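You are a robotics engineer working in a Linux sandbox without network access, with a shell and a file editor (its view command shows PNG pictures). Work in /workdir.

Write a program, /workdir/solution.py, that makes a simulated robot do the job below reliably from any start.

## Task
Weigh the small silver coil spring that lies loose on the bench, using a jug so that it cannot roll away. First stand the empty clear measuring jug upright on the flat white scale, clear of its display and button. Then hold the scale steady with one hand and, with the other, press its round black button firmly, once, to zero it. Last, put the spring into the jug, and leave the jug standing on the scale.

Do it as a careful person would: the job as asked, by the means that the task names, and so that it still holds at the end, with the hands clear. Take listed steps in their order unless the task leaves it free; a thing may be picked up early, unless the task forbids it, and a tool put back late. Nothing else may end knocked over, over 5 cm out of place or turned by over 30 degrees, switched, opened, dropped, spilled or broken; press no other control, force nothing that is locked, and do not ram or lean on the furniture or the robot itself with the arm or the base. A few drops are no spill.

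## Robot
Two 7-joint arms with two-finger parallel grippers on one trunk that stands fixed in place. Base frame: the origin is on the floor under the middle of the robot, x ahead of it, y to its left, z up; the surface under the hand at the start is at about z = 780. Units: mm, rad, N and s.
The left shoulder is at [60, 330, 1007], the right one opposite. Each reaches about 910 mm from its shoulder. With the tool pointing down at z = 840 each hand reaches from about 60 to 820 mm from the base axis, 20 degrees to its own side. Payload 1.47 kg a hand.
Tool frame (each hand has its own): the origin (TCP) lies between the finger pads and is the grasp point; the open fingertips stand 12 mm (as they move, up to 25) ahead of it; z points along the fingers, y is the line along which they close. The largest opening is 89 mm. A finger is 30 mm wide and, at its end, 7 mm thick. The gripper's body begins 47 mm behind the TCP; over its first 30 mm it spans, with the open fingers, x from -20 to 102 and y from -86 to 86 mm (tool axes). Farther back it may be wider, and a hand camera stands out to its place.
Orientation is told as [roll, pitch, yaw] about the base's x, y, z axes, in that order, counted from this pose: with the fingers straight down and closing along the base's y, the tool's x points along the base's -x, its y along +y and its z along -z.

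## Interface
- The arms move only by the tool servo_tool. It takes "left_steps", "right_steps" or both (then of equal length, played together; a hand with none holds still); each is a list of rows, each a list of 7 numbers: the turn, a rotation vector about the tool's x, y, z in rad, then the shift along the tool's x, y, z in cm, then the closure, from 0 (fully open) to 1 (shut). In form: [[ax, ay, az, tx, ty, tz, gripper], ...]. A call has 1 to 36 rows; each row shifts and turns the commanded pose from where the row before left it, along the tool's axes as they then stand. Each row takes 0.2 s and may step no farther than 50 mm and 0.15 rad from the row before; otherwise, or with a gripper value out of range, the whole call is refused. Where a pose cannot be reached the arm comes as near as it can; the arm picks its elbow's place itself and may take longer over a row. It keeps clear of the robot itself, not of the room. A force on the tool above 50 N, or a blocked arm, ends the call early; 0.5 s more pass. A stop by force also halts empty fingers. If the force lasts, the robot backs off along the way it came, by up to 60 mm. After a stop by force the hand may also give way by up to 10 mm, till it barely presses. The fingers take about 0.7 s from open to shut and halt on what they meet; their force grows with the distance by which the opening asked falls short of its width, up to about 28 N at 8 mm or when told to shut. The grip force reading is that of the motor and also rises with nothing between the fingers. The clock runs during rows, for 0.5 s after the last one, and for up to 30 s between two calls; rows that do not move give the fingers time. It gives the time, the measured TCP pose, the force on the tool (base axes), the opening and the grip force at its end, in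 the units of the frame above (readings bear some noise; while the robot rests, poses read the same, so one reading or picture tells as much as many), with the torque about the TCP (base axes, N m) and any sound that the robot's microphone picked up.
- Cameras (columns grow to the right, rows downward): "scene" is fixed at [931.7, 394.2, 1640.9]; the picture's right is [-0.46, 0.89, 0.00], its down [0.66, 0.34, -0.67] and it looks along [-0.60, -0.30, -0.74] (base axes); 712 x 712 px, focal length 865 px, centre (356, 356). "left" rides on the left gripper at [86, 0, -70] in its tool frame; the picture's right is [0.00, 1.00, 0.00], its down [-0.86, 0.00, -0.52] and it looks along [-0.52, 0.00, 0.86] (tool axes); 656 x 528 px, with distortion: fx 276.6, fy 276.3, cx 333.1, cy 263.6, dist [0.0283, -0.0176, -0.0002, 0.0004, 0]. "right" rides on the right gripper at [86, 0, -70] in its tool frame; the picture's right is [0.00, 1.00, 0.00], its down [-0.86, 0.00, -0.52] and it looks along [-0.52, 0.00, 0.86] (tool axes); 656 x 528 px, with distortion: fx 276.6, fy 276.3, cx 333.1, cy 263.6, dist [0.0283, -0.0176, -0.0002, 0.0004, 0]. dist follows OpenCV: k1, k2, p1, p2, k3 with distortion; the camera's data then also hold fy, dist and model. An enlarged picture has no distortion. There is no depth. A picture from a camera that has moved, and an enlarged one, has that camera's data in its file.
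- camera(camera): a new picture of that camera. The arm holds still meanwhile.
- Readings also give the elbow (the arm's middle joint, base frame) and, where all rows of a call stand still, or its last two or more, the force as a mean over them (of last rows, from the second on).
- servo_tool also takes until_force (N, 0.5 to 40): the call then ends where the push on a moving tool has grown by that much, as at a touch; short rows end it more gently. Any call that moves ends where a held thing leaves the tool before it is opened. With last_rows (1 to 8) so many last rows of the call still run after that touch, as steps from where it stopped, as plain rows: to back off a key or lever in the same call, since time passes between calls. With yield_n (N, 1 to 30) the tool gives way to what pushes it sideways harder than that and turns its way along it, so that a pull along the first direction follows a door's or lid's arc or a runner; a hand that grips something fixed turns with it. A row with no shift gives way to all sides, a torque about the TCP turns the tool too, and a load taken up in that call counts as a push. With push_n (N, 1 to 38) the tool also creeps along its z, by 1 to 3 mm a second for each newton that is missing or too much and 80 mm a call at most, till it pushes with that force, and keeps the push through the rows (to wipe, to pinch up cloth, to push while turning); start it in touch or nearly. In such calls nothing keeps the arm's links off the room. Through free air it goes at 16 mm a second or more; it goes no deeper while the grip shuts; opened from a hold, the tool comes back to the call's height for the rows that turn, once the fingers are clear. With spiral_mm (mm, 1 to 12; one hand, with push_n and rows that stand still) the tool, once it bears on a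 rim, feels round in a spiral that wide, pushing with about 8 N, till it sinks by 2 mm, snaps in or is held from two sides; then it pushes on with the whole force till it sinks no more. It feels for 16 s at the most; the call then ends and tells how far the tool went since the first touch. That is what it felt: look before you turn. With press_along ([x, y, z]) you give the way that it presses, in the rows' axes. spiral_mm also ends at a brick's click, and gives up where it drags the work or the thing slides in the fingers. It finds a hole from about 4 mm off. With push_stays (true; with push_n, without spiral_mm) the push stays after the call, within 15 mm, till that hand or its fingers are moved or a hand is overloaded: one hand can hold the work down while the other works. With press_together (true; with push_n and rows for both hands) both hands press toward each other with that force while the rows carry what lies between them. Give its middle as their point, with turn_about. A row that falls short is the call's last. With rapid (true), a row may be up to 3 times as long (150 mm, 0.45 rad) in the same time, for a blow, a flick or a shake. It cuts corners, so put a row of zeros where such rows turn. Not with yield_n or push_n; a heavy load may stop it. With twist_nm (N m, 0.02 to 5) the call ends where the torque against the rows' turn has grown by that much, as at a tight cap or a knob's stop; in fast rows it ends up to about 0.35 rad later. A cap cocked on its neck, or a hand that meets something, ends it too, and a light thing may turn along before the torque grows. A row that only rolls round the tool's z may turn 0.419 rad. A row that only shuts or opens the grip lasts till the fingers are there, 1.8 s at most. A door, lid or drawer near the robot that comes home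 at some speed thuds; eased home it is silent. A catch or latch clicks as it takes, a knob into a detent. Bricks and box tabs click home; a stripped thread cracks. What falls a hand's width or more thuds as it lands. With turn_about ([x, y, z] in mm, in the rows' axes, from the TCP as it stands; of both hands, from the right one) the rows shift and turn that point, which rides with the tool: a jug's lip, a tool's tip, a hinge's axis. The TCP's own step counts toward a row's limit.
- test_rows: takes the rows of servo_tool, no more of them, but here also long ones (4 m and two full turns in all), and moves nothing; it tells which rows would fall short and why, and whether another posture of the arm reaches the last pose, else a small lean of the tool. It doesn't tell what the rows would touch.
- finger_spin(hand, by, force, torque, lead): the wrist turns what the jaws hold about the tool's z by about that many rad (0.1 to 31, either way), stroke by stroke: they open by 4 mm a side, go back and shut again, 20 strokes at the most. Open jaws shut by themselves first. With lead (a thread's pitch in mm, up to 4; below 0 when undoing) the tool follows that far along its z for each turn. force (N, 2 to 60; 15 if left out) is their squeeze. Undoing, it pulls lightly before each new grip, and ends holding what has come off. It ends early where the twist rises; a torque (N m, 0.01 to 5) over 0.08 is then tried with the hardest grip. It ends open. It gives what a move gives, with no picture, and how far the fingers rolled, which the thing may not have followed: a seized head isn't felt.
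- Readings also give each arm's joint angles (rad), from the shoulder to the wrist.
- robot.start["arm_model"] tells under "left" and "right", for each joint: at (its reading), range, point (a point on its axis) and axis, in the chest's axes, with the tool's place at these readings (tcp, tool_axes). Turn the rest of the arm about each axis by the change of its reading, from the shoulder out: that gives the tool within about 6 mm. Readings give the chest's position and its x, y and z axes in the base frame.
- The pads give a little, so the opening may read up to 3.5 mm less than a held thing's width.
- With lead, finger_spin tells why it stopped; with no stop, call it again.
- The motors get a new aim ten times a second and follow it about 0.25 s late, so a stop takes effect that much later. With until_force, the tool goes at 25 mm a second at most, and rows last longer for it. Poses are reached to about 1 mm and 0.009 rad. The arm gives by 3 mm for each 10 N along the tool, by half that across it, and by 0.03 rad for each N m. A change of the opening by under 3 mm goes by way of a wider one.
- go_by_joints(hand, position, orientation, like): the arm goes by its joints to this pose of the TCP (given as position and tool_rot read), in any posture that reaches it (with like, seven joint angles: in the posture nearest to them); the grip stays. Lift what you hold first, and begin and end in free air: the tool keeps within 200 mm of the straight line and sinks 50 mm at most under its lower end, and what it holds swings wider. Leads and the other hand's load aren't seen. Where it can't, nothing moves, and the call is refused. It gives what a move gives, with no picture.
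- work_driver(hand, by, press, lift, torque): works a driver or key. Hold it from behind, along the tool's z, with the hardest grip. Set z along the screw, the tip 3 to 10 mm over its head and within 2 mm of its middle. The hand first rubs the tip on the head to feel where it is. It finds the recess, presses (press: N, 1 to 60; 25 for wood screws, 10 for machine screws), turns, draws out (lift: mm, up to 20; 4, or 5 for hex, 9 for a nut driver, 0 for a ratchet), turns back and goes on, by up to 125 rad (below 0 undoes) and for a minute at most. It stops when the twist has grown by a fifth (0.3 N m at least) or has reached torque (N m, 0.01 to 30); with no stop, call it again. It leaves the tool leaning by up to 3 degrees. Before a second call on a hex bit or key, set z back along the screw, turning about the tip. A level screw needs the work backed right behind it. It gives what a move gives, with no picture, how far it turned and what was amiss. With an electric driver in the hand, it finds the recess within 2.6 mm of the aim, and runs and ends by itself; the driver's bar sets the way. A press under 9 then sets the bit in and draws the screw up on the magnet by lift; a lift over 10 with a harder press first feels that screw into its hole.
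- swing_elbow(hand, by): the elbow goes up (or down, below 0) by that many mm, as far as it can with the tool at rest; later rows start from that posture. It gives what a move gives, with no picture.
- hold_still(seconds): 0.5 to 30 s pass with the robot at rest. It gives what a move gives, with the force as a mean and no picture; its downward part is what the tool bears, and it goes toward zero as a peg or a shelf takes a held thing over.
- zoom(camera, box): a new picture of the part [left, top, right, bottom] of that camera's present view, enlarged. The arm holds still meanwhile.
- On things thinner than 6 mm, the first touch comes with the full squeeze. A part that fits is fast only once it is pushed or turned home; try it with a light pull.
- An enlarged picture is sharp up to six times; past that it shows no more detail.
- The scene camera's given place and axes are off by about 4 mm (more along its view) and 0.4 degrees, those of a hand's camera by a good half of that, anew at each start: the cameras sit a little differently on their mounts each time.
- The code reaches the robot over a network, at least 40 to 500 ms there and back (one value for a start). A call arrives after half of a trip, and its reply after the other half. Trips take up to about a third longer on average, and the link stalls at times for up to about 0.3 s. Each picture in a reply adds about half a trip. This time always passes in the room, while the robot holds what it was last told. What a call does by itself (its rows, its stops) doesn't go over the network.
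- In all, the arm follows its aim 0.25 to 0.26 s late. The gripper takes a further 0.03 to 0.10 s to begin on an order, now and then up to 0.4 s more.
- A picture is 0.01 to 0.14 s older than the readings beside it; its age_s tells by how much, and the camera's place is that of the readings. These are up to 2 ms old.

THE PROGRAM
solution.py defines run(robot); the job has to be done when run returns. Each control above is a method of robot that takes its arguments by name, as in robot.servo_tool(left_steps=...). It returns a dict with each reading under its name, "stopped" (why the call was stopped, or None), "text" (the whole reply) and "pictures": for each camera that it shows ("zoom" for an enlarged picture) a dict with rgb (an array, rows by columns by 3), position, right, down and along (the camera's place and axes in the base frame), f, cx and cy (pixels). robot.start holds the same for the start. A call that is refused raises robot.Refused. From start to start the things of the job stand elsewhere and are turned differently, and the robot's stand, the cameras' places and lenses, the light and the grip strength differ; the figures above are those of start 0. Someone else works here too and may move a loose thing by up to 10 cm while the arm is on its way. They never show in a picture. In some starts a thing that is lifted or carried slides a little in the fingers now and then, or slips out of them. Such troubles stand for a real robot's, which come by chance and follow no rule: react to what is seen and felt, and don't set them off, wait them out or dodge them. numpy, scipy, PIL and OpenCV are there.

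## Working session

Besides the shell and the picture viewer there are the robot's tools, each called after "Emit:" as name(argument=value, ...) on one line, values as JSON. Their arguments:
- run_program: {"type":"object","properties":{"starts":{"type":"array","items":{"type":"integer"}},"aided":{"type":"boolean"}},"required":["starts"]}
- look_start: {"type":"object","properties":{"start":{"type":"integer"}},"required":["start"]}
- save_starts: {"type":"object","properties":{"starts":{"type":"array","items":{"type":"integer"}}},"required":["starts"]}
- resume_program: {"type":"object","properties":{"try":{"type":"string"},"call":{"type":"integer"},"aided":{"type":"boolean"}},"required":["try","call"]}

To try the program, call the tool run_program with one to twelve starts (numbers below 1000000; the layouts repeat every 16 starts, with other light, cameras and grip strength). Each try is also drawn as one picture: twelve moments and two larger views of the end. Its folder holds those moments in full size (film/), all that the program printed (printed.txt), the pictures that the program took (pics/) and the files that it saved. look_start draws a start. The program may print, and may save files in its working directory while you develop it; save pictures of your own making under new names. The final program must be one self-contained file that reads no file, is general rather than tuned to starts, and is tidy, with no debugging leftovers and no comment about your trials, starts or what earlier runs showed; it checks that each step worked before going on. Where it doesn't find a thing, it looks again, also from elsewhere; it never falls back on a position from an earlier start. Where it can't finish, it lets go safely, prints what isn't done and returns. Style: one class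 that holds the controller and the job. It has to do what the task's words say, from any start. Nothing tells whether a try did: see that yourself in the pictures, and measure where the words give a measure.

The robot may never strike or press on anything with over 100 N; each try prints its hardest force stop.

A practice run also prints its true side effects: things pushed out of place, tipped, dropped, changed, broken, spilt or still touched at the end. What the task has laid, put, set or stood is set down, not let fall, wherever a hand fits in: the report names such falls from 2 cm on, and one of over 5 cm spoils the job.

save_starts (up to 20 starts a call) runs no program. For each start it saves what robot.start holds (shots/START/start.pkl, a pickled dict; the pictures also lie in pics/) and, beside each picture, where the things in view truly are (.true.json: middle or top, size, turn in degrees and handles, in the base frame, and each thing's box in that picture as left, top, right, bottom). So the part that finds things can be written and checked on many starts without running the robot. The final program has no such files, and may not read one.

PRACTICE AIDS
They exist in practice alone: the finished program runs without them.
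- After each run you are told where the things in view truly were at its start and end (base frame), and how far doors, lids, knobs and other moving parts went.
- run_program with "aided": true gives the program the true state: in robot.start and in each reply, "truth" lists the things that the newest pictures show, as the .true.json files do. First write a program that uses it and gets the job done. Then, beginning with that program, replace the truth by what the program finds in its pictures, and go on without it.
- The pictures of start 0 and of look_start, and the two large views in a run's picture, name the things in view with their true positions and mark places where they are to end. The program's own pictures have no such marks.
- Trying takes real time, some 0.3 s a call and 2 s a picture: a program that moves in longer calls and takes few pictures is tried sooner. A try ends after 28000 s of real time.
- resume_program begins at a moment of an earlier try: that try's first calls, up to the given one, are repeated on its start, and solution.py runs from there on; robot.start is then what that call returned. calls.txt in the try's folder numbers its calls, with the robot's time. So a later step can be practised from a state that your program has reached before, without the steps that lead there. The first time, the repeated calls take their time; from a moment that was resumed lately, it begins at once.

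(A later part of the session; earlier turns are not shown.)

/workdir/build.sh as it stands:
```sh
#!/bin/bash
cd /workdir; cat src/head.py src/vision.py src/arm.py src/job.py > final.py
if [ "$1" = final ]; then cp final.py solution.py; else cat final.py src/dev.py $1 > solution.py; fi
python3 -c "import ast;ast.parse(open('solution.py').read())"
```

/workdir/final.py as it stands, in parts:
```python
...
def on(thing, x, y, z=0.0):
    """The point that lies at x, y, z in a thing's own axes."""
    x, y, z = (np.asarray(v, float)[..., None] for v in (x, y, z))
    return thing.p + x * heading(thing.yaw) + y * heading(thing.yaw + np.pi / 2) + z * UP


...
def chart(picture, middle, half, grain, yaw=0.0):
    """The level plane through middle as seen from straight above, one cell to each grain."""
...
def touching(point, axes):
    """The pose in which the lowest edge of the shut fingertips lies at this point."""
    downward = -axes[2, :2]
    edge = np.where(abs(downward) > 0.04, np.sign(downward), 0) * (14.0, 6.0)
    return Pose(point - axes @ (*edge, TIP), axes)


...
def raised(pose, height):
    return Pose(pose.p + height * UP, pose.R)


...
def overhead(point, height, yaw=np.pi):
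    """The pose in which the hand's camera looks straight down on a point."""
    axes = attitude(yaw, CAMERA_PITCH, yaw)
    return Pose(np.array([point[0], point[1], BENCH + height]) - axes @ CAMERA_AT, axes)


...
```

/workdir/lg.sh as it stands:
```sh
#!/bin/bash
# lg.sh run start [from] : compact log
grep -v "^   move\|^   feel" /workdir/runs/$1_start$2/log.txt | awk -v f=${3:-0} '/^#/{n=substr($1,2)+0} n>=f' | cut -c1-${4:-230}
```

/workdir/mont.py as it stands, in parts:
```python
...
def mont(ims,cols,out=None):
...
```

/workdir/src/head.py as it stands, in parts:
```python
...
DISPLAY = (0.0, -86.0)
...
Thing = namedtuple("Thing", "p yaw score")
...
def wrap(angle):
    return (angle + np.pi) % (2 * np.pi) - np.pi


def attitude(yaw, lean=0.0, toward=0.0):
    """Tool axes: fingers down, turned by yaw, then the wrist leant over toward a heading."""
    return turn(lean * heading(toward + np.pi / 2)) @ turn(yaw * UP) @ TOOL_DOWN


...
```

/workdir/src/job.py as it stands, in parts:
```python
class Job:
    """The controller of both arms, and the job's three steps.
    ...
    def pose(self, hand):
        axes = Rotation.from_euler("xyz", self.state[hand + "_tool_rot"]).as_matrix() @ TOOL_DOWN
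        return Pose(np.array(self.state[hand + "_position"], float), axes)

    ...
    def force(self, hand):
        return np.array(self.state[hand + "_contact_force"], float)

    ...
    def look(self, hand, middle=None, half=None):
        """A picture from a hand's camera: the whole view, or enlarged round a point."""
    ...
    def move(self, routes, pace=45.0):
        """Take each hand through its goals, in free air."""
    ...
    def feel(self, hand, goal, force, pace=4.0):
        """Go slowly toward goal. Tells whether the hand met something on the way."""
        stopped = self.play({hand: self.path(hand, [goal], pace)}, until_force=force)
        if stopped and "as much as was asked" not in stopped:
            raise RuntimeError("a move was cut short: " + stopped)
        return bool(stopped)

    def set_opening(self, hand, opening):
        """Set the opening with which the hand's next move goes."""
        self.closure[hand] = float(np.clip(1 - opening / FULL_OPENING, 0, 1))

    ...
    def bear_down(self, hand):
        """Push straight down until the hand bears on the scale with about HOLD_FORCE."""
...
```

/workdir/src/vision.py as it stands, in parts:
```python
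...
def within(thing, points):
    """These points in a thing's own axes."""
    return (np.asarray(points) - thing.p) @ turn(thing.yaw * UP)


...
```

Emit:
run_program(starts=[1,2,3,4,5,6,7,8], aided=true)

```text
start 1: the program ran to its end; ended at 161 s after 99 calls; force stops 0; side effects: none; picture: runs/011_start1/film.png
truly, at the start (base frame, mm): measuring jug middle [432.0, 341.0, 852.0], turned 17.0 degrees; parts scale pan top [506.0, 68.0, 798.0], turned -161.0 degrees; parts scale middle [500.0, 85.0, 789.0], turned -161.0 degrees; parts scale tare button middle [420.0, 149.0, 799.0], slid to -0.0 (shut 0.0, open 2.0); coil spring middle [595.0, -290.0, 791.0], turned -144.0 degrees
truly, at the end (base frame, mm): measuring jug middle [522.0, 72.0, 870.0], turned 5.0 degrees; parts scale pan top [506.0, 68.0, 798.0], turned -161.0 degrees; parts scale middle [500.0, 85.0, 789.0], turned -161.0 degrees; parts scale tare button middle [420.0, 149.0, 799.0], slid to -0.0 (shut 0.0, open 2.0); coil spring middle [595.0, -290.0, 791.0], turned -144.0 degrees; thread tape spool middle [500.0, -225.0, 787.0], turned -90.0 degrees
truly, parts that move: parts scale tare button slides from 0 (shut) to 2 (open) mm: -0 at the start, -0 to -0 on the way, -0 at the end; inner red case latch turns from 0 (shut) to 110 (open) degrees: 0 at the start, 0 to 0 on the way, 0 at the end; outer red case latch turns from 0 (shut) to 110 (open) degrees: 0 at the start, 0 to 0 on the way, 0 at the end; carton end flap turns from -70 (shut) to 40 (open) degrees: -0.1 at the start, -0.1 to -0.1 on the way, -0.1 at the end; carton bottom flap turns from -100 (shut) to 30 (open) degrees: 0.1 at the start, 0.1 to 0.1 on the way, 0.1 at the end; carton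 top flap turns from -60 (shut) to 65 (open) degrees: 0 at the start, 0 to 0 on the way, 0 at the end; front green toolbox latch turns from 0 (shut) to 110 (open) degrees: 0 at the start, 0 to 0 on the way, 0 at the end
place_jug: the jug is no longer where it was
place_jug: the scale is out of sight
zero_scale: the display does not show zero
zero_scale: the display does not show zero
zero_scale: the display does not show zero
zero_scale: the display does not show zero
Not done: the scale is not zeroed; the spring is not in the jug

start 2: the program ran to its end; ended at 387 s after 197 calls; force stops 0; side effects: none; picture: runs/011_start2/film.png
truly, at the start (base frame, mm): measuring jug middle [600.0, 339.0, 852.0], turned 106.0 degrees; parts scale pan top [505.0, 74.0, 798.0], turned 52.0 degrees; parts scale middle [519.0, 63.0, 789.0], turned 52.0 degrees; parts scale tare button middle [621.0, 53.0, 799.0], slid to -0.0 (shut 0.0, open 2.0); coil spring middle [635.0, -329.0, 791.0], turned 164.0 degrees
truly, at the end (base frame, mm): measuring jug middle [514.0, 83.0, 870.0], turned 65.0 degrees; parts scale pan top [505.0, 74.0, 798.0], turned 52.0 degrees; parts scale middle [519.0, 63.0, 789.0], turned 52.0 degrees; parts scale tare button middle [621.0, 53.0, 799.0], slid to -0.0 (shut 0.0, open 2.0); coil spring middle [506.0, 85.0, 813.0], turned -165.0 degrees; thread tape spool middle [550.0, -245.0, 787.0], turned -90.0 degrees
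truly, parts that move: parts scale tare button slides from 0 (shut) to 2 (open) mm: -0 at the start, -0 to -0 on the way, -0 at the end; inner red case latch turns from 0 (shut) to 110 (open) degrees: 0 at the start, 0 to 0 on the way, 0 at the end; outer red case latch turns from 0 (shut) to 110 (open) degrees: 0 at the start, 0 to 0 on the way, 0 at the end; red case lid turns from 0 (shut) to 100 (open) degrees: -0 at the start, -0 to -0 on the way, -0 at the end; bit case latch turns from 0 (shut) to 100 (open) degrees: -0 at the start, -0 to -0 on the way, -0 at the end; bit case lid turns from 0 (shut) to 100 (open) degrees: -0 at the start, -0 to -0 on the way, -0 at the end
put_spring: there is no free way to reach into the jug
put_spring: there is no free way to reach into the jug
put_spring: there is no free way to reach into the jug
put_spring: there is no free way to reach into the jug
put_spring: the spring is no longer where it was
Done.

start 3: the program ran to its end; ended at 130 s after 67 calls; force stops 0; side effects: none; picture: runs/011_start3/film.png
truly, at the start (base frame, mm): measuring jug middle [489.0, 197.0, 852.0], turned -136.0 degrees; parts scale pan top [548.0, -171.0, 798.0], turned -82.0 degrees; parts scale middle [530.0, -173.0, 789.0], turned -82.0 degrees; parts scale tare button middle [453.0, -240.0, 799.0], slid to -0.0 (shut 0.0, open 2.0); coil spring middle [487.0, -402.0, 791.0], turned -165.0 degrees
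truly, at the end (base frame, mm): measuring jug middle [547.0, -156.0, 870.0], turned 97.0 degrees; parts scale pan top [548.0, -171.0, 798.0], turned -82.0 degrees; parts scale middle [530.0, -173.0, 789.0], turned -82.0 degrees; parts scale tare button middle [453.0, -240.0, 799.0], slid to -0.0 (shut 0.0, open 2.0); coil spring middle [551.0, -171.0, 813.0], turned -147.0 degrees; thread tape spool middle [500.0, -493.0, 787.0], turned -90.0 degrees
truly, parts that move: parts scale tare button slides from 0 (shut) to 2 (open) mm: -0 at the start, -0 to -0 on the way, -0 at the end; inner red case latch turns from 0 (shut) to 110 (open) degrees: 0 at the start, 0 to 0 on the way, 0 at the end; carton end flap turns from -70 (shut) to 40 (open) degrees: -0.1 at the start, -0.1 to -0.1 on the way, -0.1 at the end; carton bottom flap turns from -100 (shut) to 30 (open) degrees: 0.1 at the start, 0.1 to 0.1 on the way, 0.1 at the end; bit case latch turns from 0 (shut) to 100 (open) degrees: -0 at the start, -0 to -0 on the way, -0 at the end; bit case lid turns from 0 (shut) to 100 (open) degrees: -0 at the start, -0 to -0 on the way, -0 at the end
Done.

start 4: the program ran to its end; ended at 157 s after 80 calls; force stops 0; side effects: none; picture: runs/011_start4/film.png
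truly, at the start (base frame, mm): measuring jug middle [532.0, 490.0, 852.0], turned 17.0 degrees; parts scale pan top [492.0, 116.0, 798.0], turned -80.0 degrees; parts scale middle [474.0, 113.0, 789.0], turned -80.0 degrees; parts scale tare button middle [399.0, 44.0, 799.0], slid to -0.0 (shut 0.0, open 2.0); coil spring middle [420.0, -59.0, 791.0], turned -129.0 degrees
truly, at the end (base frame, mm): measuring jug middle [503.0, 107.0, 870.0], turned -35.0 degrees; parts scale pan top [492.0, 116.0, 798.0], turned -80.0 degrees; parts scale middle [474.0, 113.0, 789.0], turned -80.0 degrees; parts scale tare button middle [399.0, 44.0, 799.0], slid to -0.0 (shut 0.0, open 2.0); coil spring middle [420.0, -59.0, 791.0], turned -129.0 degrees; thread tape spool middle [500.0, -228.0, 787.0], turned -90.0 degrees
truly, parts that move: parts scale tare button slides from 0 (shut) to 2 (open) mm: -0 at the start, -0 to -0 on the way, -0 at the end; inner red case latch turns from 0 (shut) to 110 (open) degrees: 0 at the start, 0 to 0 on the way, 0 at the end; outer red case latch turns from 0 (shut) to 110 (open) degrees: 0 at the start, 0 to 0 on the way, 0 at the end; red case lid turns from 0 (shut) to 100 (open) degrees: -0 at the start, -0 to -0 on the way, -0 at the end
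place_jug: the jug is no longer where it was
zero_scale: the display does not show zero
zero_scale: the display does not show zero
zero_scale: the display does not show zero
zero_scale: the display does not show zero
Not done: the scale is not zeroed; the spring is not in the jug

start 5: the program ran to its end; ended at 213 s after 109 calls; force stops 0; side effects: none; picture: runs/011_start5/film.png
truly, at the start (base frame, mm): measuring jug middle [601.0, 414.0, 852.0], turned 90.0 degrees; parts scale pan top [581.0, 168.0, 798.0], turned -128.0 degrees; parts scale middle [567.0, 179.0, 789.0], turned -128.0 degrees; parts scale tare button middle [465.0, 189.0, 799.0], slid to -0.0 (shut 0.0, open 2.0); coil spring middle [368.0, 154.0, 791.0], turned -26.0 degrees; thread tape spool middle [500.0, -97.0, 787.0], turned -90.0 degrees
truly, at the end (base frame, mm): measuring jug middle [584.0, 194.0, 870.0], turned 116.0 degrees; parts scale pan top [581.0, 168.0, 798.0], turned -128.0 degrees; parts scale middle [567.0, 179.0, 789.0], turned -128.0 degrees; parts scale tare button middle [465.0, 189.0, 799.0], slid to -0.0 (shut 0.0, open 2.0); coil spring middle [368.0, 154.0, 791.0], turned -26.0 degrees
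truly, parts that move: parts scale tare button slides from 0 (shut) to 2 (open) mm: -0 at the start, -0 to -0 on the way, -0 at the end; inner red case latch turns from 0 (shut) to 110 (open) degrees: 0 at the start, 0 to 0 on the way, 0 at the end; red case lid turns from 0 (shut) to 100 (open) degrees: -0 at the start, -0 to -0 on the way, -0 at the end; outer red case latch turns from 0 (shut) to 110 (open) degrees: 0 at the start, 0 to 0 on the way, 0 at the end
place_jug: a finger met the jug's rim
zero_scale: the display does not show zero
zero_scale: the display does not show zero
zero_scale: the display does not show zero
zero_scale: the display does not show zero
Not done: the scale is not zeroed; the spring is not in the jug

start 6: the program ran to its end; ended at 124 s after 68 calls; force stops 0; side effects: none; picture: runs/011_start6/film.png
truly, at the start (base frame, mm): measuring jug middle [538.0, 629.0, 852.0], turned -136.0 degrees; parts scale pan top [467.0, 185.0, 798.0], turned -133.0 degrees; parts scale middle [454.0, 197.0, 789.0], turned -133.0 degrees; parts scale tare button middle [354.0, 215.0, 799.0], slid to -0.0 (shut 0.0, open 2.0); coil spring middle [493.0, -188.0, 791.0], turned -78.0 degrees
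truly, at the end (base frame, mm): measuring jug middle [455.0, 177.0, 870.0], turned -126.0 degrees; parts scale pan top [467.0, 185.0, 798.0], turned -133.0 degrees; parts scale middle [454.0, 197.0, 789.0], turned -133.0 degrees; parts scale tare button middle [354.0, 215.0, 799.0], slid to -0.0 (shut 0.0, open 2.0); coil spring middle [452.0, 212.0, 813.0], turned -58.0 degrees
truly, parts that move: parts scale tare button slides from 0 (shut) to 2 (open) mm: -0 at the start, -0 to -0 on the way, -0 at the end; outer red case latch turns from 0 (shut) to 110 (open) degrees: 0 at the start, 0 to 0 on the way, 0 at the end; inner red case latch turns from 0 (shut) to 110 (open) degrees: 0 at the start, 0 to 0 on the way, 0 at the end; red case lid turns from 0 (shut) to 100 (open) degrees: -0 at the start, -0 to -0 on the way, -0 at the end; carton end flap turns from -70 (shut) to 40 (open) degrees: -0.1 at the start, -0.1 to -0.1 on the way, -0.1 at the end; carton bottom flap turns from -100 (shut) to 30 (open) degrees: 0.1 at the start, 0.1 to 0.1 on the way, 0.1 at the end; carton top flap turns from -60 (shut) to 65 (open) degrees: 0 at the start, 0 to 0 on the way, 0 at the end; bit case latch turns from 0 (shut) to 100 (open) degrees: -0 at the start, -0 to -0 on the way, -0 at the end
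Done.

start 7: the program ran to its end; ended at 114 s after 66 calls; force stops 0; side effects: none; picture: runs/011_start7/film.png
truly, at the start (base frame, mm): measuring jug middle [492.0, 349.0, 852.0], turned -36.0 degrees; parts scale pan top [468.0, -50.0, 798.0], turned -90.0 degrees; parts scale middle [450.0, -50.0, 789.0], turned -90.0 degrees; parts scale tare button middle [364.0, -105.0, 799.0], slid to -0.0 (shut 0.0, open 2.0); coil spring middle [570.0, -223.0, 791.0], turned -29.0 degrees
truly, at the end (base frame, mm): measuring jug middle [474.0, -63.0, 870.0], turned -77.0 degrees; parts scale pan top [468.0, -50.0, 798.0], turned -90.0 degrees; parts scale middle [450.0, -50.0, 789.0], turned -90.0 degrees; parts scale tare button middle [364.0, -105.0, 799.0], slid to -0.0 (shut 0.0, open 2.0); coil spring middle [465.0, -21.0, 813.0], turned 11.0 degrees; thread tape spool middle [370.0, -370.0, 787.0], turned -90.0 degrees
truly, parts that move: parts scale tare button slides from 0 (shut) to 2 (open) mm: -0 at the start, -0 to -0 on the way, -0 at the end; inner red case latch turns from 0 (shut) to 110 (open) degrees: 0 at the start, 0 to 0 on the way, 0 at the end; outer red case latch turns from 0 (shut) to 110 (open) degrees: 0 at the start, 0 to 0 on the way, 0 at the end; red case lid turns from 0 (shut) to 100 (open) degrees: -0 at the start, -0 to -0 on the way, -0 at the end; bit case latch turns from 0 (shut) to 100 (open) degrees: -0 at the start, -0 to -0 on the way, -0 at the end; carton end flap turns from -70 (shut) to 40 (open) degrees: -0.1 at the start, -0.1 to -0.1 on the way, -0.1 at the end; bit case lid turns from 0 (shut) to 100 (open) degrees: -0 at the start, -0 to -0 on the way, -0 at the end
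Done.

start 8: the program ran to its end; ended at 144 s after 75 calls; force stops 0; side effects: none; picture: runs/011_start8/film.png
truly, at the start (base frame, mm): measuring jug middle [592.0, 261.0, 852.0], turned -83.0 degrees; parts scale pan top [509.0, -47.0, 798.0], turned -112.0 degrees; parts scale middle [492.0, -40.0, 789.0], turned -112.0 degrees; parts scale tare button middle [392.0, -58.0, 799.0], slid to -0.0 (shut 0.0, open 2.0); coil spring middle [392.0, -275.0, 791.0], turned 19.0 degrees
truly, at the end (base frame, mm): measuring jug middle [504.0, -62.0, 870.0], turned -114.0 degrees; parts scale pan top [509.0, -47.0, 798.0], turned -112.0 degrees; parts scale middle [492.0, -40.0, 789.0], turned -112.0 degrees; parts scale tare button middle [392.0, -58.0, 799.0], slid to -0.0 (shut 0.0, open 2.0); coil spring middle [541.0, -52.0, 813.0], turned 38.0 degrees; thread tape spool middle [461.0, -270.0, 787.0], turned -90.0 degrees
truly, parts that move: parts scale tare button slides from 0 (shut) to 2 (open) mm: -0 at the start, -0 to -0 on the way, -0 at the end; inner red case latch turns from 0 (shut) to 110 (open) degrees: 0 at the start, 0 to 0 on the way, 0 at the end; red case lid turns from 0 (shut) to 100 (open) degrees: -0 at the start, -0 to -0 on the way, -0 at the end; bit case latch turns from 0 (shut) to 100 (open) degrees: -0 at the start, -0 to -0 on the way, -0 at the end; bit case lid turns from 0 (shut) to 100 (open) degrees: -0 at the start, -0 to -0 on the way, -0 at the end
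place_jug: the jug is no longer where it was
Done.
```

```bash
cd /workdir; for s in 1 4 5; do echo == $s; grep -n "count_signs\|heard\|!!" runs/011_start$s/log.txt | cut -c1-200; done; echo; ./lg.sh 011 1 0 | grep -B12 "scale is out of sight" | cut -c1-220
```

```text
== 1
35:!! place_jug RuntimeError('the jug is no longer where it was')
94:!! place_jug RuntimeError('the scale is out of sight')
171:#53 t91.1 servo_tool  left [422.0, 154.6, 834.8] F[1.2, -0.5, 0.8] o0.0 heard: click
187:      count_signs 4
189:!! zero_scale RuntimeError('the display does not show zero')
225:      count_signs 4
227:!! zero_scale RuntimeError('the display does not show zero')
309:      count_signs 4
311:!! zero_scale RuntimeError('the display does not show zero')
347:      count_signs 4
349:!! zero_scale RuntimeError('the display does not show zero')
== 4
35:!! place_jug RuntimeError('the jug is no longer where it was')
147:#46 t96.7 servo_tool  right [396.3, 46.9, 835.8] F[0.1, -0.2, 0.3] o0.0 heard: click
163:      count_signs 4
165:!! zero_scale RuntimeError('the display does not show zero')
201:      count_signs 4
203:!! zero_scale RuntimeError('the display does not show zero')
239:      count_signs 4
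241:!! zero_scale RuntimeError('the display does not show zero')
277:      count_signs 4
279:!! zero_scale RuntimeError('the display does not show zero')
== 5
39:!! place_jug RuntimeError("a finger met the jug's rim")
154:#50 t109.2 servo_tool  left [466.4, 187.4, 834.8] F[-0.5, 0.0, 0.2] o0.1 heard: click
170:      count_signs 4
172:!! zero_scale RuntimeError('the display does not show zero')
229:      count_signs 4
231:!! zero_scale RuntimeError('the display does not show zero')
324:      count_signs 4
326:!! zero_scale RuntimeError('the display does not show zero')
362:      count_signs 4
364:!! zero_scale RuntimeError('the display does not show zero')

#22 t40.7 servo_tool  left [432.0, 322.0, 944.2] F[0.4, -0.2, -2.1] o6.3
#23 t43.5 servo_tool  left [504.1, 127.1, 943.3] F[0.4, 0.8, -1.5] o6.3
#24 tNone camera left
      truth ing jug [521.0, 72.0, 891.0] y6.0 t1; s scale [500.0, 85.0, 789.0] y-161.0 t0;  spring [595.0, -290.0, 791.0] y-144.0 t17;
      find_button T([577.   25.7 801. ] 0 s0.01)
      find_button T([400.4 129.1 801. ] 0 s0.00)
      find_scale None
#25 tNone camera right
      truth ing jug [521.0, 72.0, 891.0] y6.0 t1; s scale [500.0, 85.0, 789.0] y-161.0 t0;  spring [595.0, -290.0, 791.0] y-144.0 t17;
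      find_button T([574.2  26.  801. ] 0 s0.01)
      find_button T([397. 130. 801.] 0 s0.00)
      find_scale None
!! place_jug RuntimeError('the scale is out of sight')
```

```bash
cd /workdir && cat > pic.py <<'E'
import sys,glob,re
def picfile(run,n):
    """picture file taken by logged call #n"""
    k=0
    for l in open(run+'/log.txt'):
        m=re.match(r'#(\d+) t\S+ (camera|zoom)',l)
        if m:
            if int(m.group(1))==n: break
            k+=1
    fs=[f for f in sorted(glob.glob(run+'/pics/*.png')) if '/000_' not in f]
    return fs[k]
def before(run,key):
    n=None;out=[]
    for l in open(run+'/log.txt'):
        m=re.match(r'#(\d+) t\S+ (camera|zoom)',l)
        if m:n=int(m.group(1))
        if key in l and n: out.append((picfile(run,n),l.strip()))
    return out
E
python3 -c "
from pic import *;from util import *
ims=[]
for s in range(1,9):
    b=before('runs/011_start%d'%s,'count_signs');print(s,b[:1],len(b))
    ims.append(cv2.resize(cv2.imread(b[0][0]),None,fx=.6,fy=.6,interpolation=cv2.INTER_AREA))
mont(ims,4,'m.png')"
```

```text
1 [('runs/011_start1/pics/075_zoom.png', 'count_signs 4')] 4
2 [('runs/011_start2/pics/054_zoom.png', 'count_signs 2')] 1
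3 [('runs/011_start3/pics/058_zoom.png', 'count_signs 2')] 1
4 [('runs/011_start4/pics/068_zoom.png', 'count_signs 4')] 4
5 [('runs/011_start5/pics/073_zoom.png', 'count_signs 4')] 4
6 [('runs/011_start6/pics/058_zoom.png', 'count_signs 2')] 1
7 [('runs/011_start7/pics/055_zoom.png', 'count_signs 2')] 1
8 [('runs/011_start8/pics/067_zoom.png', 'count_signs 2')] 1
```

View /workdir/m.png

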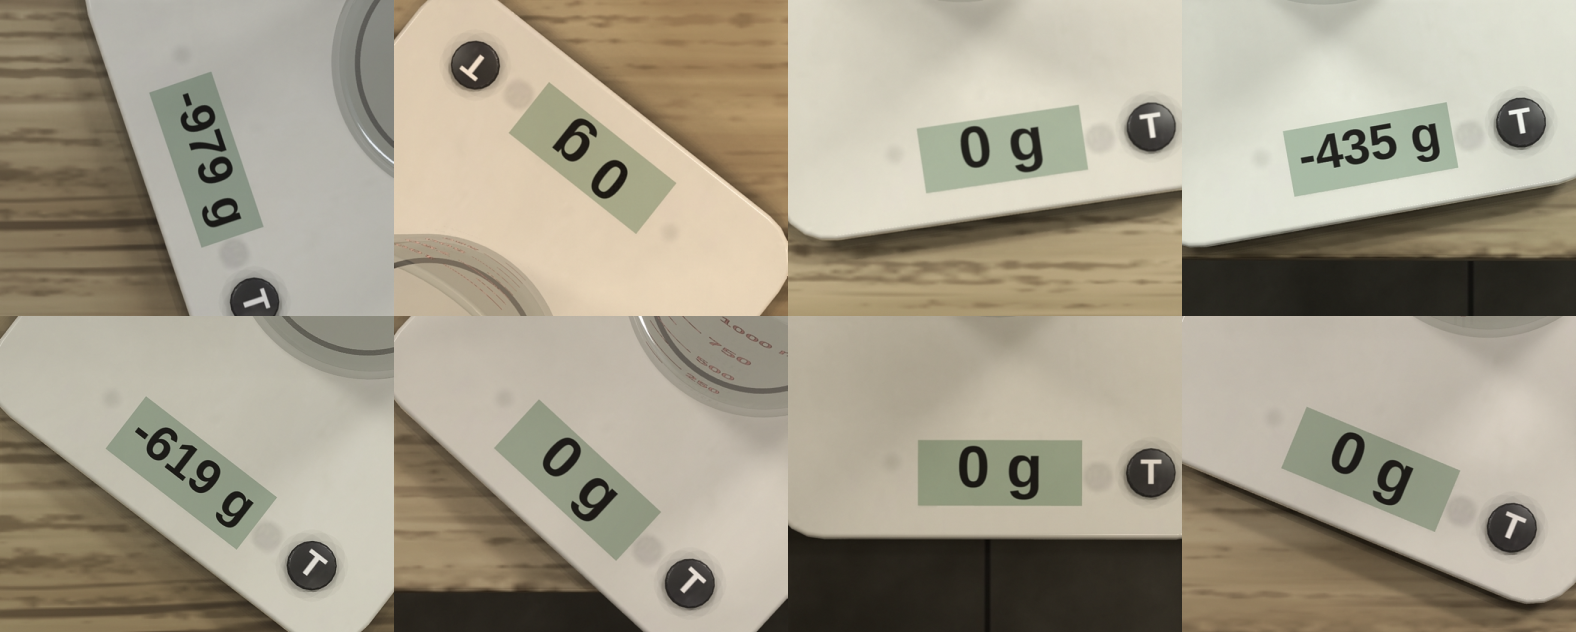

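```bash
cd /workdir && cat > hold.py <<'E'
import re,sys,numpy as np
exec(open('src/head.py').read()+open('src/vision.py').read())
np.set_printoptions(suppress=True,precision=1,linewidth=200)
def holds(run):
    L=open(run+'/log.txt').read().split('\n');truth=None;last={}
    for i,l in enumerate(L):
        m=re.search(r'scale \[(.*?)\] y(\S+)',l)
        if m and 'truth' in l: truth=Thing(np.array(eval(m.group(1)))+[0,0,9],np.radians(float(m.group(2))),0)
        for m in re.finditer(r'(left|right) \[([^\]]*)\] F\[([^\]]*)\]',l): last[m.group(1)]=(np.array(eval(m.group(2))),np.array(eval(m.group(3))))
        m=re.match(r'   hold_scale \[(\w+) .*y(\S+) l(\d+)@(\S+?)\)\]\] -> (\S+)',l)
        if m:
            h=m.group(1);y,le,to=[np.radians(float(m.group(k))) for k in (2,3,4)]
            R=attitude(y,le,to);p,F=last[h]
            c=np.array([p+R@[a,b,24] for a in(-15,15) for b in(-7,7)]);w=within(truth,c)
            print(run,h,'lean',m.group(3),'toward %.0f yaw-to %.0f'%(np.degrees(wrap(to-truth.yaw)),np.degrees(wrap(y-to))),'F',F,'lvl',m.group(5),'corners',*w[np.argsort(w[:,2])][:2])
for r in sys.argv[1:]: holds(r)
E
python3 hold.py runs/010_start0 runs/011_start?
```

```text
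runs/010_start0 right lean 35 toward 90 yaw-to -180 F [-3.8 -1.1 11.2] lvl 1.01 corners [ 59.  103.5   0.3] [ 45.  103.5   0.3]
runs/011_start1 right lean 35 toward 90 yaw-to -180 F [-1.5 -0.8  7.7] lvl 0.81 corners [-43.2  97.1   0.1] [-57.2  97.1   0.1]
runs/011_start2 left lean 28 toward 64 yaw-to -180 F [-1.7  1.4  8.5] lvl 0.74 corners [58.4 96.1  0.2] [ 45.9 102.3   0.2]
runs/011_start3 left lean 28 toward -180 yaw-to -180 F [-3.8  3.5  8.4] lvl 0.54 corners [-65.2 -80.1  -0. ] [-65.2 -94.1  -0. ]
runs/011_start4 left lean 28 toward 140 yaw-to -180 F [-3.1  0.6  8.2] lvl 0.74 corners [-47.1 101.2   0.3] [-56.1  90.4   0.3]
runs/011_start5 right lean 35 toward 40 yaw-to -180 F [-5.4 -3.6 10.1] lvl 0.71 corners [58.5 93.   0. ] [ 49.5 103.7   0. ]
runs/011_start6 right lean 28 toward 65 yaw-to -180 F [-2.7 -2.6  9.3] lvl 0.74 corners [ 56.5 101.4   0.2] [ 43.8 107.3   0.2]
runs/011_start7 left lean 35 toward -180 yaw-to -180 F [-4.5  2.6 10.6] lvl 0.91 corners [-66.1 -76.7   0.2] [-66.1 -90.7   0.2]
runs/011_start8 left lean 35 toward -155 yaw-to -180 F [-3.7  1.3  8.2] lvl 0.81 corners [-62.5 -76.2   0.1] [-56.6 -88.9   0.1]
```

```bash
cd /workdir && ls runs; for r in runs/00[1-6]*; do echo == $r; head -c 2500 $r/printed.txt; done | head -150
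```

```text
002_start0
003_start0
004_start0
005_start0
006_start0
007_start1
007_start2
007_start3
007_start4
007_start5
007_start6
007_start7
007_start8
008_start10
008_start11
008_start12
008_start13
008_start14
008_start15
008_start16
008_start9
009_start0
010_start0
011_start1
011_start2
011_start3
011_start4
011_start5
011_start6
011_start7
011_start8
== runs/002_start0
{'measuring jug': {'name': 'measuring jug', 'centre': [562.0, 341.0, 852.0], 'size': [173.0, 120.0, 145.0], 'yaw': 57.0, 'tilt': 0, 'foot_top_z': [780.0, 925.0], 'handles': [[605.0, 409.0, 860.0]]}, 'parts scale pan': {'name': 'parts scale pan', 'top': [455.0, 0.0, 798.0], 'size': [146.0, 140.0], 'yaw': 174.0}, 'parts scale': {'name': 'parts scale', 'centre': [457.0, 18.0, 789.0], 'size': [170.0, 220.0, 18.0], 'yaw': 174.0, 'tilt': 0, 'foot_top_z': [780.0, 798.0]}, 'parts scale tare button': {'name': 'parts scale tare button', 'centre': [412.0, 109.0, 799.0], 'handles': [[412.0, 109.0, 801.0]], 'moves': 'slides', 'axis': [0.0, 0.0, -1.0], 'now': -0.0, 'shut_open': [0.0, 2.0]}, 'coil spring': {'name': 'coil spring', 'centre': [475.0, -201.0, 791.0], 'size': [36.0, 22.0, 22.0], 'yaw': -14.0, 'tilt': 17, 'foot_top_z': [776.0, 805.0]}}
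move left [ 335  250 1236] err [-0.1  0.7  0. ] [ 0.     0.    -0.002] stop None F [0.3, 0.6, -0.2] open 88.6 j [0.457, -0.471, -0.105, 1.688, -0.051, 1.923, -1.227] pics []
time: 3.1
left_position: [334.9, 250.7, 1236.0]
left_tool_rot: [0.0, 0.0, 1.569]
left_contact_force: [0.3, 0.6, -0.2]
left_moment: [-0.01, -0.02, 0.0]
left_opening: 88.6
left_grip_force: 0.1
left_joint angles: [0.457, -0.471, -0.105, 1.688, -0.051, 1.923, -1.227]
left_elbow: [-12.8, 374.1, 1292.9]
right_position: [377.1, -103.8, 1228.6]
right_tool_rot: [-0.002, 0.0, 0.0]
right_contact_force: [0.2, 0.3, 0.6]
right_moment: [-0.02, 0.01, 0.02]
right_opening: 88.8
right_grip_force: 0.0
right_joint angles: [0.703, -0.154, -0.07, 1.438, -0.012, 1.857, -2.51]
right_elbow: [67.6, -327.4, 1304.3]
left joints allow a turn about the tool's z of: [3.142, -5.585]
chest position: [0.0, -0.0, 1007.0]
chest axes: [[1.0, 0.0, 0.0], [0.0, 1.0, 0.0], [0.0, 0.0, 1.0]]
dict_keys(['stopped', 'text', 'time', 'left_position', 'left_tool_rot', 'left_contact_force', 'left_moment', 'left_opening', 'left_grip_force', 'left_joint angles', 'left_elbow', 'right_position', 'right_tool_rot', 'right_contact_force', 'right_moment', 'right_opening', 'right_grip_force', 'right_joint angles', 'right_elbow', "left joints allow a turn about the tool's z of", 'chest position', 'chest axes', 'truth', 'pictures'])
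move left [ 520  300 1150] err [ 1.1 -0.8  0.6] [0.005 0.002 0.002] stop None F [-0.1, -0.2, -0.2] open 88.6 j [0.415, 0.065, -0.075, 1.506, -0.511, 1.747, -1.276] pics []
[292.74389596  55.37061992]
Traceback (most recent call last):
{'measuring jug': {'name': 'measuring jug', 'centre': [562.0, 341.0, 852.0], 'size': [173.0, 120.0, 145.0], 'yaw': 57.0, 'tilt': 0, 'foot_top_z': [780.0, 925.0], 'handles': [[605.0, 409.0, 860.0]]}, 'parts scale pan': {'name': 'parts scale pan', 'top': [455.0, 0.0, 798.0], 'size': [146.0, 140.0], 'yaw': 174.0}, 'parts scale': {'name': 'parts scale', 'centre': [457.0, 18.0, 789.0], 'size': [170.0, 220.0, 18.0], 'yaw': 174.0, 'tilt': 0, 'foot_top_z': [780.0, 798.0]}, 'parts scale tare button': {'name': 'parts scale tare button', 'centre': [412.0, 109.0, 799.0], 'handles': [[412.0, 109.0, 801.0]], 'moves': 'slides', 'axis': [0.0, 0.0, -1.0], 'now': -0.0, 'shut_open': [0.0, 2.0]}, 'coil spring': {'name': 'coil spring', 'centre': [475.0, -201.0, 791.0], 'size': [36.0, 22.0, 22.0], 'yaw': -14.0, 'tilt': 17, 'foot_top_z': [776.0, 805.0]}}
move left [ 335  250 1236] err [-0.1  0.7  0. ] [ 0.     0.    -0.002] stop None F [0.3, 0.6, -0.2] open 88.6 j [0.457, -0.471, -0.105, 1.688, -0.051, 1.923, -1.227] pics []
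time: 3.1
left_position: [334.9, 250.7, 1236.0]
left_tool_rot: [0.0, 0.0, 1.569]
left_contact_force: [0.3, 0.6, -0.2]
left_moment: [-0.01, -0.02, 0.0]
left_opening: 88.6
left_grip_force: 0.1
left_joint angles: [0.457, -0.471, -0.105, 1.688, -0.051, 1.923, -1.227]
left_elbow: [-12.8, 374.1, 1292.9]
right_position: [377.1, -103.8, 1228.6]
right_tool_rot: [-0.002, 0.0, 0.0]
right_contact_force: [0.2, 0.3, 0.6]
right_moment: [-0.02, 0.01, 0.02]
right_opening: 88.8
right_grip_force: 0.0
right_joint angles: [0.703, -0.154, -0.07, 1.438, -0.012, 1.857, -2.51]
right_elbow: [67.6, -327.4, 1304.3]
left joints allow a turn about the tool's z of: [3.142, -5.585]
chest position: [0.0, -0.0, 1007.0]
chest axes: [[1.0, 0.0, 0.0], [0.0, 1.0, 0.0], [0.0, 0.0, 1.0]]
dict_keys(['stopped', 'text', 'time', 'left_position', 'left_tool_rot', 'left_contact_force', 'left_moment', 'left_opening', 'left_grip_force', 'left_joint angles', 'left_elbow', 'right_position', 'right_tool_rot', 'right_contact_force', 'right_moment', 'right_opening', 'right_grip_force', 'right_joint angles', 'right_elbow', "left joints allow a turn about the tool's z of", 'chest position', 'chest axes', 'truth', 'pictures'])
move left [ 520  300 1150] err [ 1.3 -1.2  0.2] [-0.002  0.003  0.   ] stop None F [0.1, -0.3, -0.6] open 88.6 j [0.386, -0.007, -0.593, 1.602, 0.524, 1.653, -1.763] pics []
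[306.52420067 315.43005043]
{'position': array([ 522.1,  262.5, 1254.9]), 'right': array([-1.    , -0.003 , -0.0032])== runs/004_start0
move left [506.4 361.  988. ] err [-1.3 -0.2 -0.8] [-0.    -0.003  0.   ] stop None F [0.3, 0.6, -0.1] open 44.6 j [0.552, -0.106, -0.599, 2.079, -0.063, 1.154, -2.166] pics []
[-0.1, -0.6, 0.4]
move left [506.4 361.  908. ] err [ 0.1 -0.4 -0.8] [ 0.    -0.002 -0.002] stop None F [0.9, 0.6, -1.0] open 44.6 j [0.536, 0.0, -0.604, 2.222, 0.002, 0.922, -2.217] pics []
grip left 1 6.1 27.6 [0.2, 0.0, 3.3]
grip left 1 6.1 27.8 [-0.2, 0.6, 4.2]
move left [506.4 361.  953. ] err [-0.7  1.2 -4. ] [0.023 0.005 0.003] stop None F [-0.2, 0.5, -1.3] open 6.1 j [0.532, -0.054, -0.588, 2.142, -0.054, 1.061, -2.169] pics []
[0.8, 0.3, -1.9] [0.06, 0.07, 0.01]
{'name': 'measuring jug', 'centre': [556.0, 347.0, 889.0], 'size': [173.0, 120.0, 145.0], 'yaw': 58.0, 'tilt': 5, 'foot_top_z': [811.0, 968.0], 'handles': [[599.0, 415.0, 897.0]]}
move left [406.9  31.4 951. ] err [ 2.3 -1.5  1.2] [-0.001 -0.003 -0.002] stop None F [-0.6, 0.0, -2.6] open 6.1 j [0.827, -0.016, -0.119, 2.105, 0.002, 1.051, -1.44] pics []
{'name': 'measuring jug', 'centre': [460.0, 13.0, 893.0], 'size': [173.0, 120.0, 145.0], 'yaw': 58.0, 'tilt': 4, 'foot_top_z': [817.0, 970.0], 'handles': [[503.0, 81.0, 900.0]]}
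move left [406.9  31.4 920. ] err [-0.2  0.2 11. ] [-0.005 -0.003 -0.002] stop stopped in row 8 (left hand): the force on the tool changed by as much as was asked; the commanded pose now lies on the row's line, as far along as the tool got F [-0.5, 0.9, -0.3] open 6.1 j [0.822, -0.003, -0.113, 2.154, 0.003, 0.986, -1.442] pics []
time: 20.8
left_position: [406.7, 31.6, 931.0]
left_tool_rot: [-0.005, 0.003, 0.993]
left_contact_force: [-0.5, 0.9, -0.3]
left_moment: [-0.03, -0.01, 0.05]
left_opening: 6.1
left_grip_force: 27.5
left_joint angles: [0.822, -0.003, -0.113, 2.154, 0.003, 0.986, -1.442]
left_elbow: [101.4, 297.9, 1300.6]
right_position: [377.0, -103.8, 1228.6]
right_tool_rot: [-0.002, 0.0, 0.0]
right_contact_force: [0.3, 0.2, 0.2]
right_moment: [-0.02, 0.0, 0.0]
right_opening: 88.8
right_grip_force: 0.0
right_joint angles: [0.703, -0.155, -0.07, 1.44, -0.012, 1.857, -2.51]
right_elbow: [63.5, -328.5, 1304.4]
left joints allow a turn about the tool's z of: [1.571, -4.363]
chest position: [0.0, -0.0, 1007.0]
chest axes: [[1.0, 0.0, 0.0], [0.0, 1.0, 0.0], [0.0, 0.0, 1.0]]
stopped in row 8 (left hand): the force on the tool changed by as much as was asked; the commanded pose now lies on the row's line, as far along as the tool got
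PIC down
grip left 0.5 44.0 0.1 [0.1, 0.2, -0.3]
move left [== runs/005_start0
move left [ 480  300 1150] err [-0.1  1.4 -0.2] [ 0.002  0.    -0.004] stop None F [0.4, 0.6, -0.1] open 88.6
move left [ 480  260 1130] err [ 0.3  1.  -0.7] [-0.001  0.001 -0.001] stop None F [0.4, 0.3, -0.2] open 88.6
move right [ 480 -150 1100] err [-1.6  3.4  1.4] [ 0.    -0.002  0.   ] stop None F [-0.4, 0.7, 0.9] open 88.8
grip right 0 88.8 0.1 [0.0, -0.3, -1.2]
move right [ 480 -150 1100] err [-2.   3.3  0.4] [-0.002  0.     0.   ] stop None F [-0.9, -0.2, 0.5] open 39.3
grip right 0.55 39.3 0.1 [0.8, 0.3, -0.3]
move right [ 480 -150 1100] err [-2.   3.3  0.4] [-0.002  0.     0.   ] stop None F [0.6, 0.1, -0.9] open 21.5
grip right 0.75 21.5 0.1 [-0.4, 1.1, -0.3]
move right [ 480 -150 1100] err [-2.   3.3  0.4] [-0.002  0.     0.   ] stop None F [-0.5, 1.0, 1.2] open 0.0
grip right 1 0.0 22.8 [-0.4, 0.5, -0.1]
move right [ 480 -150 1100] err [0.5 0.3 0.4] [-0.003  0.002 -0.002] stop None F [-0.2, -0.1, 0.5] open 0.0
grip right 1 0.0 22.8 [0.7, 0.9, -0.1]
move right [ 480 -150 1100] err [0.5 0.3 0.4] [-0.001  0.001  0.002] stop None F [0.1, 0.5, -0.4] open 22.1
grip right 0.75 22.1 0.0 [0.0, 0.3, 1.2]
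move right [ 480 -150 1100] err [0.5 0.3 0.4] [-0.001  0.001  0.002] stop None F [0.4, -0.9, 0.0] open 40.0
grip right 0.55 40.0 0.0 [0.4, -0.4, 0.2]
move right [ 480 -150 1100] err [0.5 0.3 0.4] [-0.001  0.001  0.002] stop None F [-0.4, 0.0, -0.1] open 88.9
grip right 0 88.9 0.0 [-0.2, 0.0, 0.9]
move left [ 480  300 1150] err [-0.8 -0.2  1.4] [ 0.    -0.002 -0.005] stop None F [0.4, -0.2, -0.3] open 88.6
move right [386.7 -77.2 853. ] err [2.9 1.  4.7] [-0.     0.001 -0.   ] stop None F [0.0, 0.0, 0.5] open 0.1
move right [386.7 -77.2 803. ] err [ 0.6  0.5 19.3] [ 0.     0.    -0.002] stop stopped in row 10 (right hand): the force on the tool changed by as mu F [0.0, 0.7, 1.0] open 0.1
[387.3, -76.5, 822.2] [-3.7, -3.1, 11.5]
PIC push 60 102
move right [386.7 -77.2 853. ] err [ 1.3  1.8 -5.2] [ 0.  0. -0.] stop None F [0.7, -0.2, -0.2] open 0.1
move right [531.1 100.7 853. ] err [-1.  -1.3 -4.8] [-0.002  0.002 -0.   ] stop None F [-1.1, 0.0, -0.3] open 0.1
move right [531.1 100.7 803. ] err [ 0.9 -0.8 19.4] [ 0.  0. -0.] stop stopped in row 9 (right hand): the force on the tool changed by as muc F [-0.1, -0.4, 0.3] open 0.1
[532.2, 100.1, 822.3] [-3.9, -4.5, 9.1]
PIC push -65 -90
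move right [531.1 100.7 853. ] err [-2.1 -2.6 -6.6] [ 0.     0.    -0.002] stop None F [-0.2, -0.5, 0.6] open 0.1
move right [378.4  26.3 853. ] err [-3.2 -3.6 -5.7] [ 0.003 -== runs/006_start0
move left [ 400  350 1150] err [-0.9  1.2 -0.2] [0.    0.    0.003] stop None F [0.4, 0.4, -0.1] open 88.6
move right [446.2 -84.4 953. ] err [-0.6  1.1 -1.4] [-0.003 -0.002 -0.003] stop None F [0.2, -0.2, 0.2] open 0.1
move right [446.2 -84.4 853. ] err [0.9 1.6 1.9] [-0.002  0.002  0.   ] stop None F [0.8, 0.5, -0.2] open 0.1
move right [446.2 -84.4 803. ] err [-0.7  0.6 19.2] [0.    0.002 0.003] stop stopped in row 10 (right hand): the force on the tool changed by as mu F [-0.6, -1.4, 1.0] open 0.1
[445.9, -83.5, 822.1] [-4.5, -2.3, 11.2]
PIC push 0 103
[-5.0, -2.6, 11.2]
move right [446.2 -84.4 853. ] err [-1.1 -1.1 -5. ] [-0.003 -0.002 -0.002] stop None F [-0.5, -0.5, 0.2] open 0.1
move right [527.9  99.  953. ] err [ 0.3 -2.5 -4.9] [-0.002 -0.002 -0.   ] stop None F [-0.4, -0.2, -0.3] open 0.1
move right [527.9  99.  853. ] err [ 2.  -2.7 -4.9] [-0.002 -0.002 -0.001] stop None F [0.5, 0.8, 0.3] open 0.1
move right [527.9  99.  803. ] err [ 0.6 -0.4 19. ] [-0.002 -0.002 -0.001] stop stopped in row 9 (right hand): the force on the tool changed by as muc F [0.7, -0.2, 1.0] open 0.1
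[528.6, 98.6, 821.9] [-4.0, -4.4, 9.8]
PIC push -62 -88
[-3.3, -3.5, 9.3]
move right [527.9  99.  853. ] err [ 0.1 -1.4 -4.9] [-0.002 -0.003 -0.002] stop None F [-1.4, -0.3, 1.2] open 0.1
move right [434.7  92.7 953. ] err [-1.  -0.7 -6. ] [ 0.    -0.003 -0.002] stop None F [-0.2, -0.6, 0.4] open 0.1
move right [434.7  92.7 853. ] err [ 0.  -0.8 -6.6] [ 0.002 -0.003 -0.002] stop None F [-0.5, -0.5, -0.4] open 0.1
move right [434.7  92.7 803. ] err [ 0.5  1.  19.4] [ 0.003 -0.002  0.   ] stop stopped in row 9 (right hand): the force on the tool changed by as muc F [-0.4, -0.1, 0.4] open 0.1
[435.2, 94.0, 822.3] [-3.2, -4.9, 10.6]
PIC push 30 -72
[-3.7, -4.6, 10.6]
move right [434.7  92.7 853. ] err [-0.6  0.2 -4.7] [-0.004  0.003  0.   ] stop None F [-0.7, 0.5, -0.5] open 0.1
move right [ 450 -250 1100] err [ 2.9 -0.4 -8.6] [ 0.001 -0.007 -0.   ] stop None F [0.5, 0.6, 1.1] open 53.3
move left [507.7 360.2 988. ] err [-1.2  1.9  0.8] [ 0.004 -0.     0.   ] stop None F [0.0, -0.2, 0.8] open 44.8
move left [507.7 360.2 908. ] err [-1.2  2.5 -1. ]  stop None F [-0.7, 0.0, -0.4] open 44.8
grip left 1 6.0 27.9 [0.3, -0.7, 2.9]
move left [507.7 360.2 953. ] err [-0.4  2.4 -0.8]  stop None F [-0.8, 0.2, -0.2] open 5.6
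move left [3.991e+02 1.000e-01 9.510e+02] err [-3.3 -0.1  0.9] [ 0.004  0.002 -0.004] stop None F [-0.6, 0.6, -3.2] open 5.6
move left [3.991e+02 1.000e-01 9.200e+02] e
```

```bash
cd /workdir && grep -n "^#4[0-9]\|^#5[0-4]" runs/011_start1/log.txt | cut -c1-150; grep plan_zeroing runs/011_start1/log.txt | tail -1; sed -n 40,60p runs/011_start1/calls.txt | cut -c1-120
cat > src/probe1.py <<'E'

def run(robot):
    j=Job(robot)
    j.scale=Thing(np.array([500.,85,798]),np.radians(-161),1)
    j.jug=Thing(np.array([508.5,71,798]),np.radians(5),1)
    j.set_opening('right',0);j.set_opening('left',89)
    sc=j.scale;toward=sc.yaw+np.pi/2
    j.move({'right':[raised(j.aim['right'],20)]})
    j.move({'left':[overhead(on(sc,0,-130),380)]})
    outs=[]
    for x,y,lean in [(-50,106,35),(-50,103,35),(-50,100,35),(-50,97,35),(-50,94,35),(-50,91,35),(0,100,35),(0,97,35),(50,100,35),(50,97,35),(50,94,35),(0,112,35),(0,118,35),(0,124,35),(0,118,22),(0,124,22)]:
        t=touching(on(sc,x,y),attitude(toward+np.pi,np.radians(lean),toward))
        j.move({'right':[raised(t,12)]},pace=10)
        j.feel('right',raised(t,-14),3.0); 
        try:j.bear_down('right')
        except RuntimeError as e: print(e)
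        p=j.pose('right');c=within(sc,p.p+p.R@[-15,0,24]);c2=within(sc,p.p+p.R@[15,0,24])
        pic=j.look('left',on(sc,*DISPLAY),50)
        tr=[t for t in robot.camera(camera='scene')['truth'] if t['name']=='parts scale'] if y>110 else []
        print(x,y,lean,c if c[2]<c2[2] else c2,j.force('right'),[(t['centre'],t['yaw']) for t in tr])
        outs.append(np.rot90(chart(pic,on(sc,*DISPLAY),(36,16),0.3,sc.yaw).rgb))
        j.move({'right':[raised(t,12)]},pace=10)
    cv2.imwrite('disp.png',np.vstack([np.hstack(outs[k:k+4]) for k in range(0,16,4)])[...,::-1])
E
./build.sh src/probe1.py
```

```text
141:#40 tNone camera right
146:#41 t72.3 servo_tool  right [596.7, -40.9, 899.3] F[0.1, -1.0, -0.8] o0.0
148:#42 tNone camera right
153:#43 t75.1 servo_tool  right [579.7, 8.3, 837.8] F[0.3, 0.0, 0.3] o0.0
155:#44 t76.8 servo_tool  right [579.6, 8.1, 826.5] F[-0.6, -0.5, -0.2] o0.0 stopped in row 5 (right hand): the force on the tool changed by as much a
157:#45 t78.0 servo_tool  right [579.7, 8.2, 826.4] F[-0.5, -1.1, 3.9] o0.0
158:#46 t79.2 servo_tool  right [579.7, 8.2, 826.4] F[-2.5, -2.0, 6.9] o0.0
159:#47 t80.4 servo_tool  right [579.6, 8.1, 826.4] F[-2.8, -1.2, 7.1] o0.0
160:#48 t81.6 servo_tool  right [579.6, 8.1, 826.4] F[-1.5, -0.8, 7.7] o0.0
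162:#49 t84.0 servo_tool  left [391.9, 178.7, 1018.3] F[0.0, -0.7, -0.5] o0.0
164:#50 t86.5 servo_tool  left [414.4, 158.3, 853.7] F[-0.2, 0.8, 1.0] o0.0
166:#51 tNone zoom left
169:#52 t88.1 servo_tool  left [422.0, 154.8, 834.5] F[-0.5, 0.6, 0.1] o0.0
171:#53 t91.1 servo_tool  left [422.0, 154.6, 834.8] F[1.2, -0.5, 0.8] o0.0 heard: click
172:#54 t93.5 servo_tool  left [392.7, 180.1, 1018.1] F[-0.1, 0.0, 0.3] o0.0
   plan_zeroing [T([510.  71. 798.] -120 s0.02)] -> [right [P([ 609.  -73. 1020.] y109 l35@-71) P([609. -73. 949.] y109 l35@-71) P([582.   8. 826.] y109 l35@-71)] [P([ 394.  179. 1020.] y-133 l15@-223) P([394. 179. 971.] y-133 l15@-223) P([422. 152. 826.] y-133 l15@-223)]] 1.2s
40 70.8 s camera
41 72.3 s servo_tool
42 72.4 s camera
43 75.1 s servo_tool
44 76.8 s servo_tool
45 78.0 s servo_tool
46 79.2 s servo_tool
47 80.4 s servo_tool
48 81.6 s servo_tool
49 84.0 s servo_tool
50 86.5 s servo_tool
51 86.6 s zoom
52 88.1 s servo_tool
53 91.1 s servo_tool
54 93.5 s servo_tool
55 96.2 s servo_tool
56 99.4 s servo_tool
57 102.6 s servo_tool
58 102.7 s zoom
59 102.9 s zoom
60 105.6 s servo_tool
```

Emit:
resume_program(try="runs/011_start1", call=43, aided=true)

```text
start 1: the program crashed; ended at 75 s after 0 calls; force stops 0; side effects: none; picture: runs/012_start1/film.png
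truly, at the start (base frame, mm): measuring jug middle [432.0, 341.0, 852.0], turned 17.0 degrees; parts scale pan top [506.0, 68.0, 798.0], turned -161.0 degrees; parts scale middle [500.0, 85.0, 789.0], turned -161.0 degrees; parts scale tare button middle [420.0, 149.0, 799.0], slid to -0.0 (shut 0.0, open 2.0); coil spring middle [595.0, -290.0, 791.0], turned -144.0 degrees
truly, at the end (base frame, mm): measuring jug middle [522.0, 72.0, 870.0], turned 5.0 degrees; parts scale pan top [506.0, 68.0, 798.0], turned -161.0 degrees; parts scale middle [500.0, 85.0, 789.0], turned -161.0 degrees; parts scale tare button middle [420.0, 149.0, 799.0], slid to -0.0 (shut 0.0, open 2.0); coil spring middle [595.0, -290.0, 791.0], turned -144.0 degrees; thread tape spool middle [500.0, -225.0, 787.0], turned -90.0 degrees; sink sprayer middle [898.0, -2.0, 801.0], turned -90.0 degrees; tag string middle [871.0, 29.0, 977.0]; rubber gasket middle [899.0, -75.0, 785.0], turned -90.0 degrees; carton end flap middle [893.0, 67.0, 1030.0], turned to -0.1 degrees (shut -70.0, open 40.0); carton bottom flap middle [911.0, 98.0, 989.0], turned to 0.1 degrees (shut -100.0, open 30.0); lot tag middle [936.0, -7.0, 953.0], its own corners [[866.0, 4.0, 952.0], [965.0, -71.0, 955.0], [1006.0, -17.0, 953.0], [907.0, 58.0, 951.0]], 100% lying open; sink drain middle [947.0, 86.0, 832.0], turned -90.0 degrees; inner red case latch middle [742.0, 375.0, 864.0], turned to 0.0 degrees (shut 0.0, open 110.0); carton top flap middle [931.0, 95.0, 1036.0], turned to 0.0 degrees (shut -60.0, open 65.0); mixer faucet middle [987.0, 68.0, 917.0], turned -90.0 degrees
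truly, parts that move: parts scale tare button slides from 0 (shut) to 2 (open) mm: -0 at the start, -0 to -0 on the way, -0 at the end; inner red case latch turns from 0 (shut) to 110 (open) degrees: 0 at the start, 0 to 0 on the way, 0 at the end; outer red case latch turns from 0 (shut) to 110 (open) degrees: 0 at the start, 0 to 0 on the way, 0 at the end; carton end flap turns from -70 (shut) to 40 (open) degrees: -0.1 at the start, -0.1 to -0.1 on the way, -0.1 at the end; carton bottom flap turns from -100 (shut) to 30 (open) degrees: 0.1 at the start, 0.1 to 0.1 on the way, 0.1 at the end; carton top flap turns from -60 (shut) to 65 (open) degrees: 0 at the start, 0 to 0 on the way, 0 at the end
Traceback (most recent call last):
  File "solution.py", line 1238, in run
    j=Job(robot)
  File "solution.py", line 548, in __init__
    self.mounts = {hand: {key: self.aim[hand].R.T @ robot.start["pictures"][hand][key]
                                                    ~~~~~~~~~~~~~~~~~~~~~~~^^^^^^
KeyError: 'left'
```

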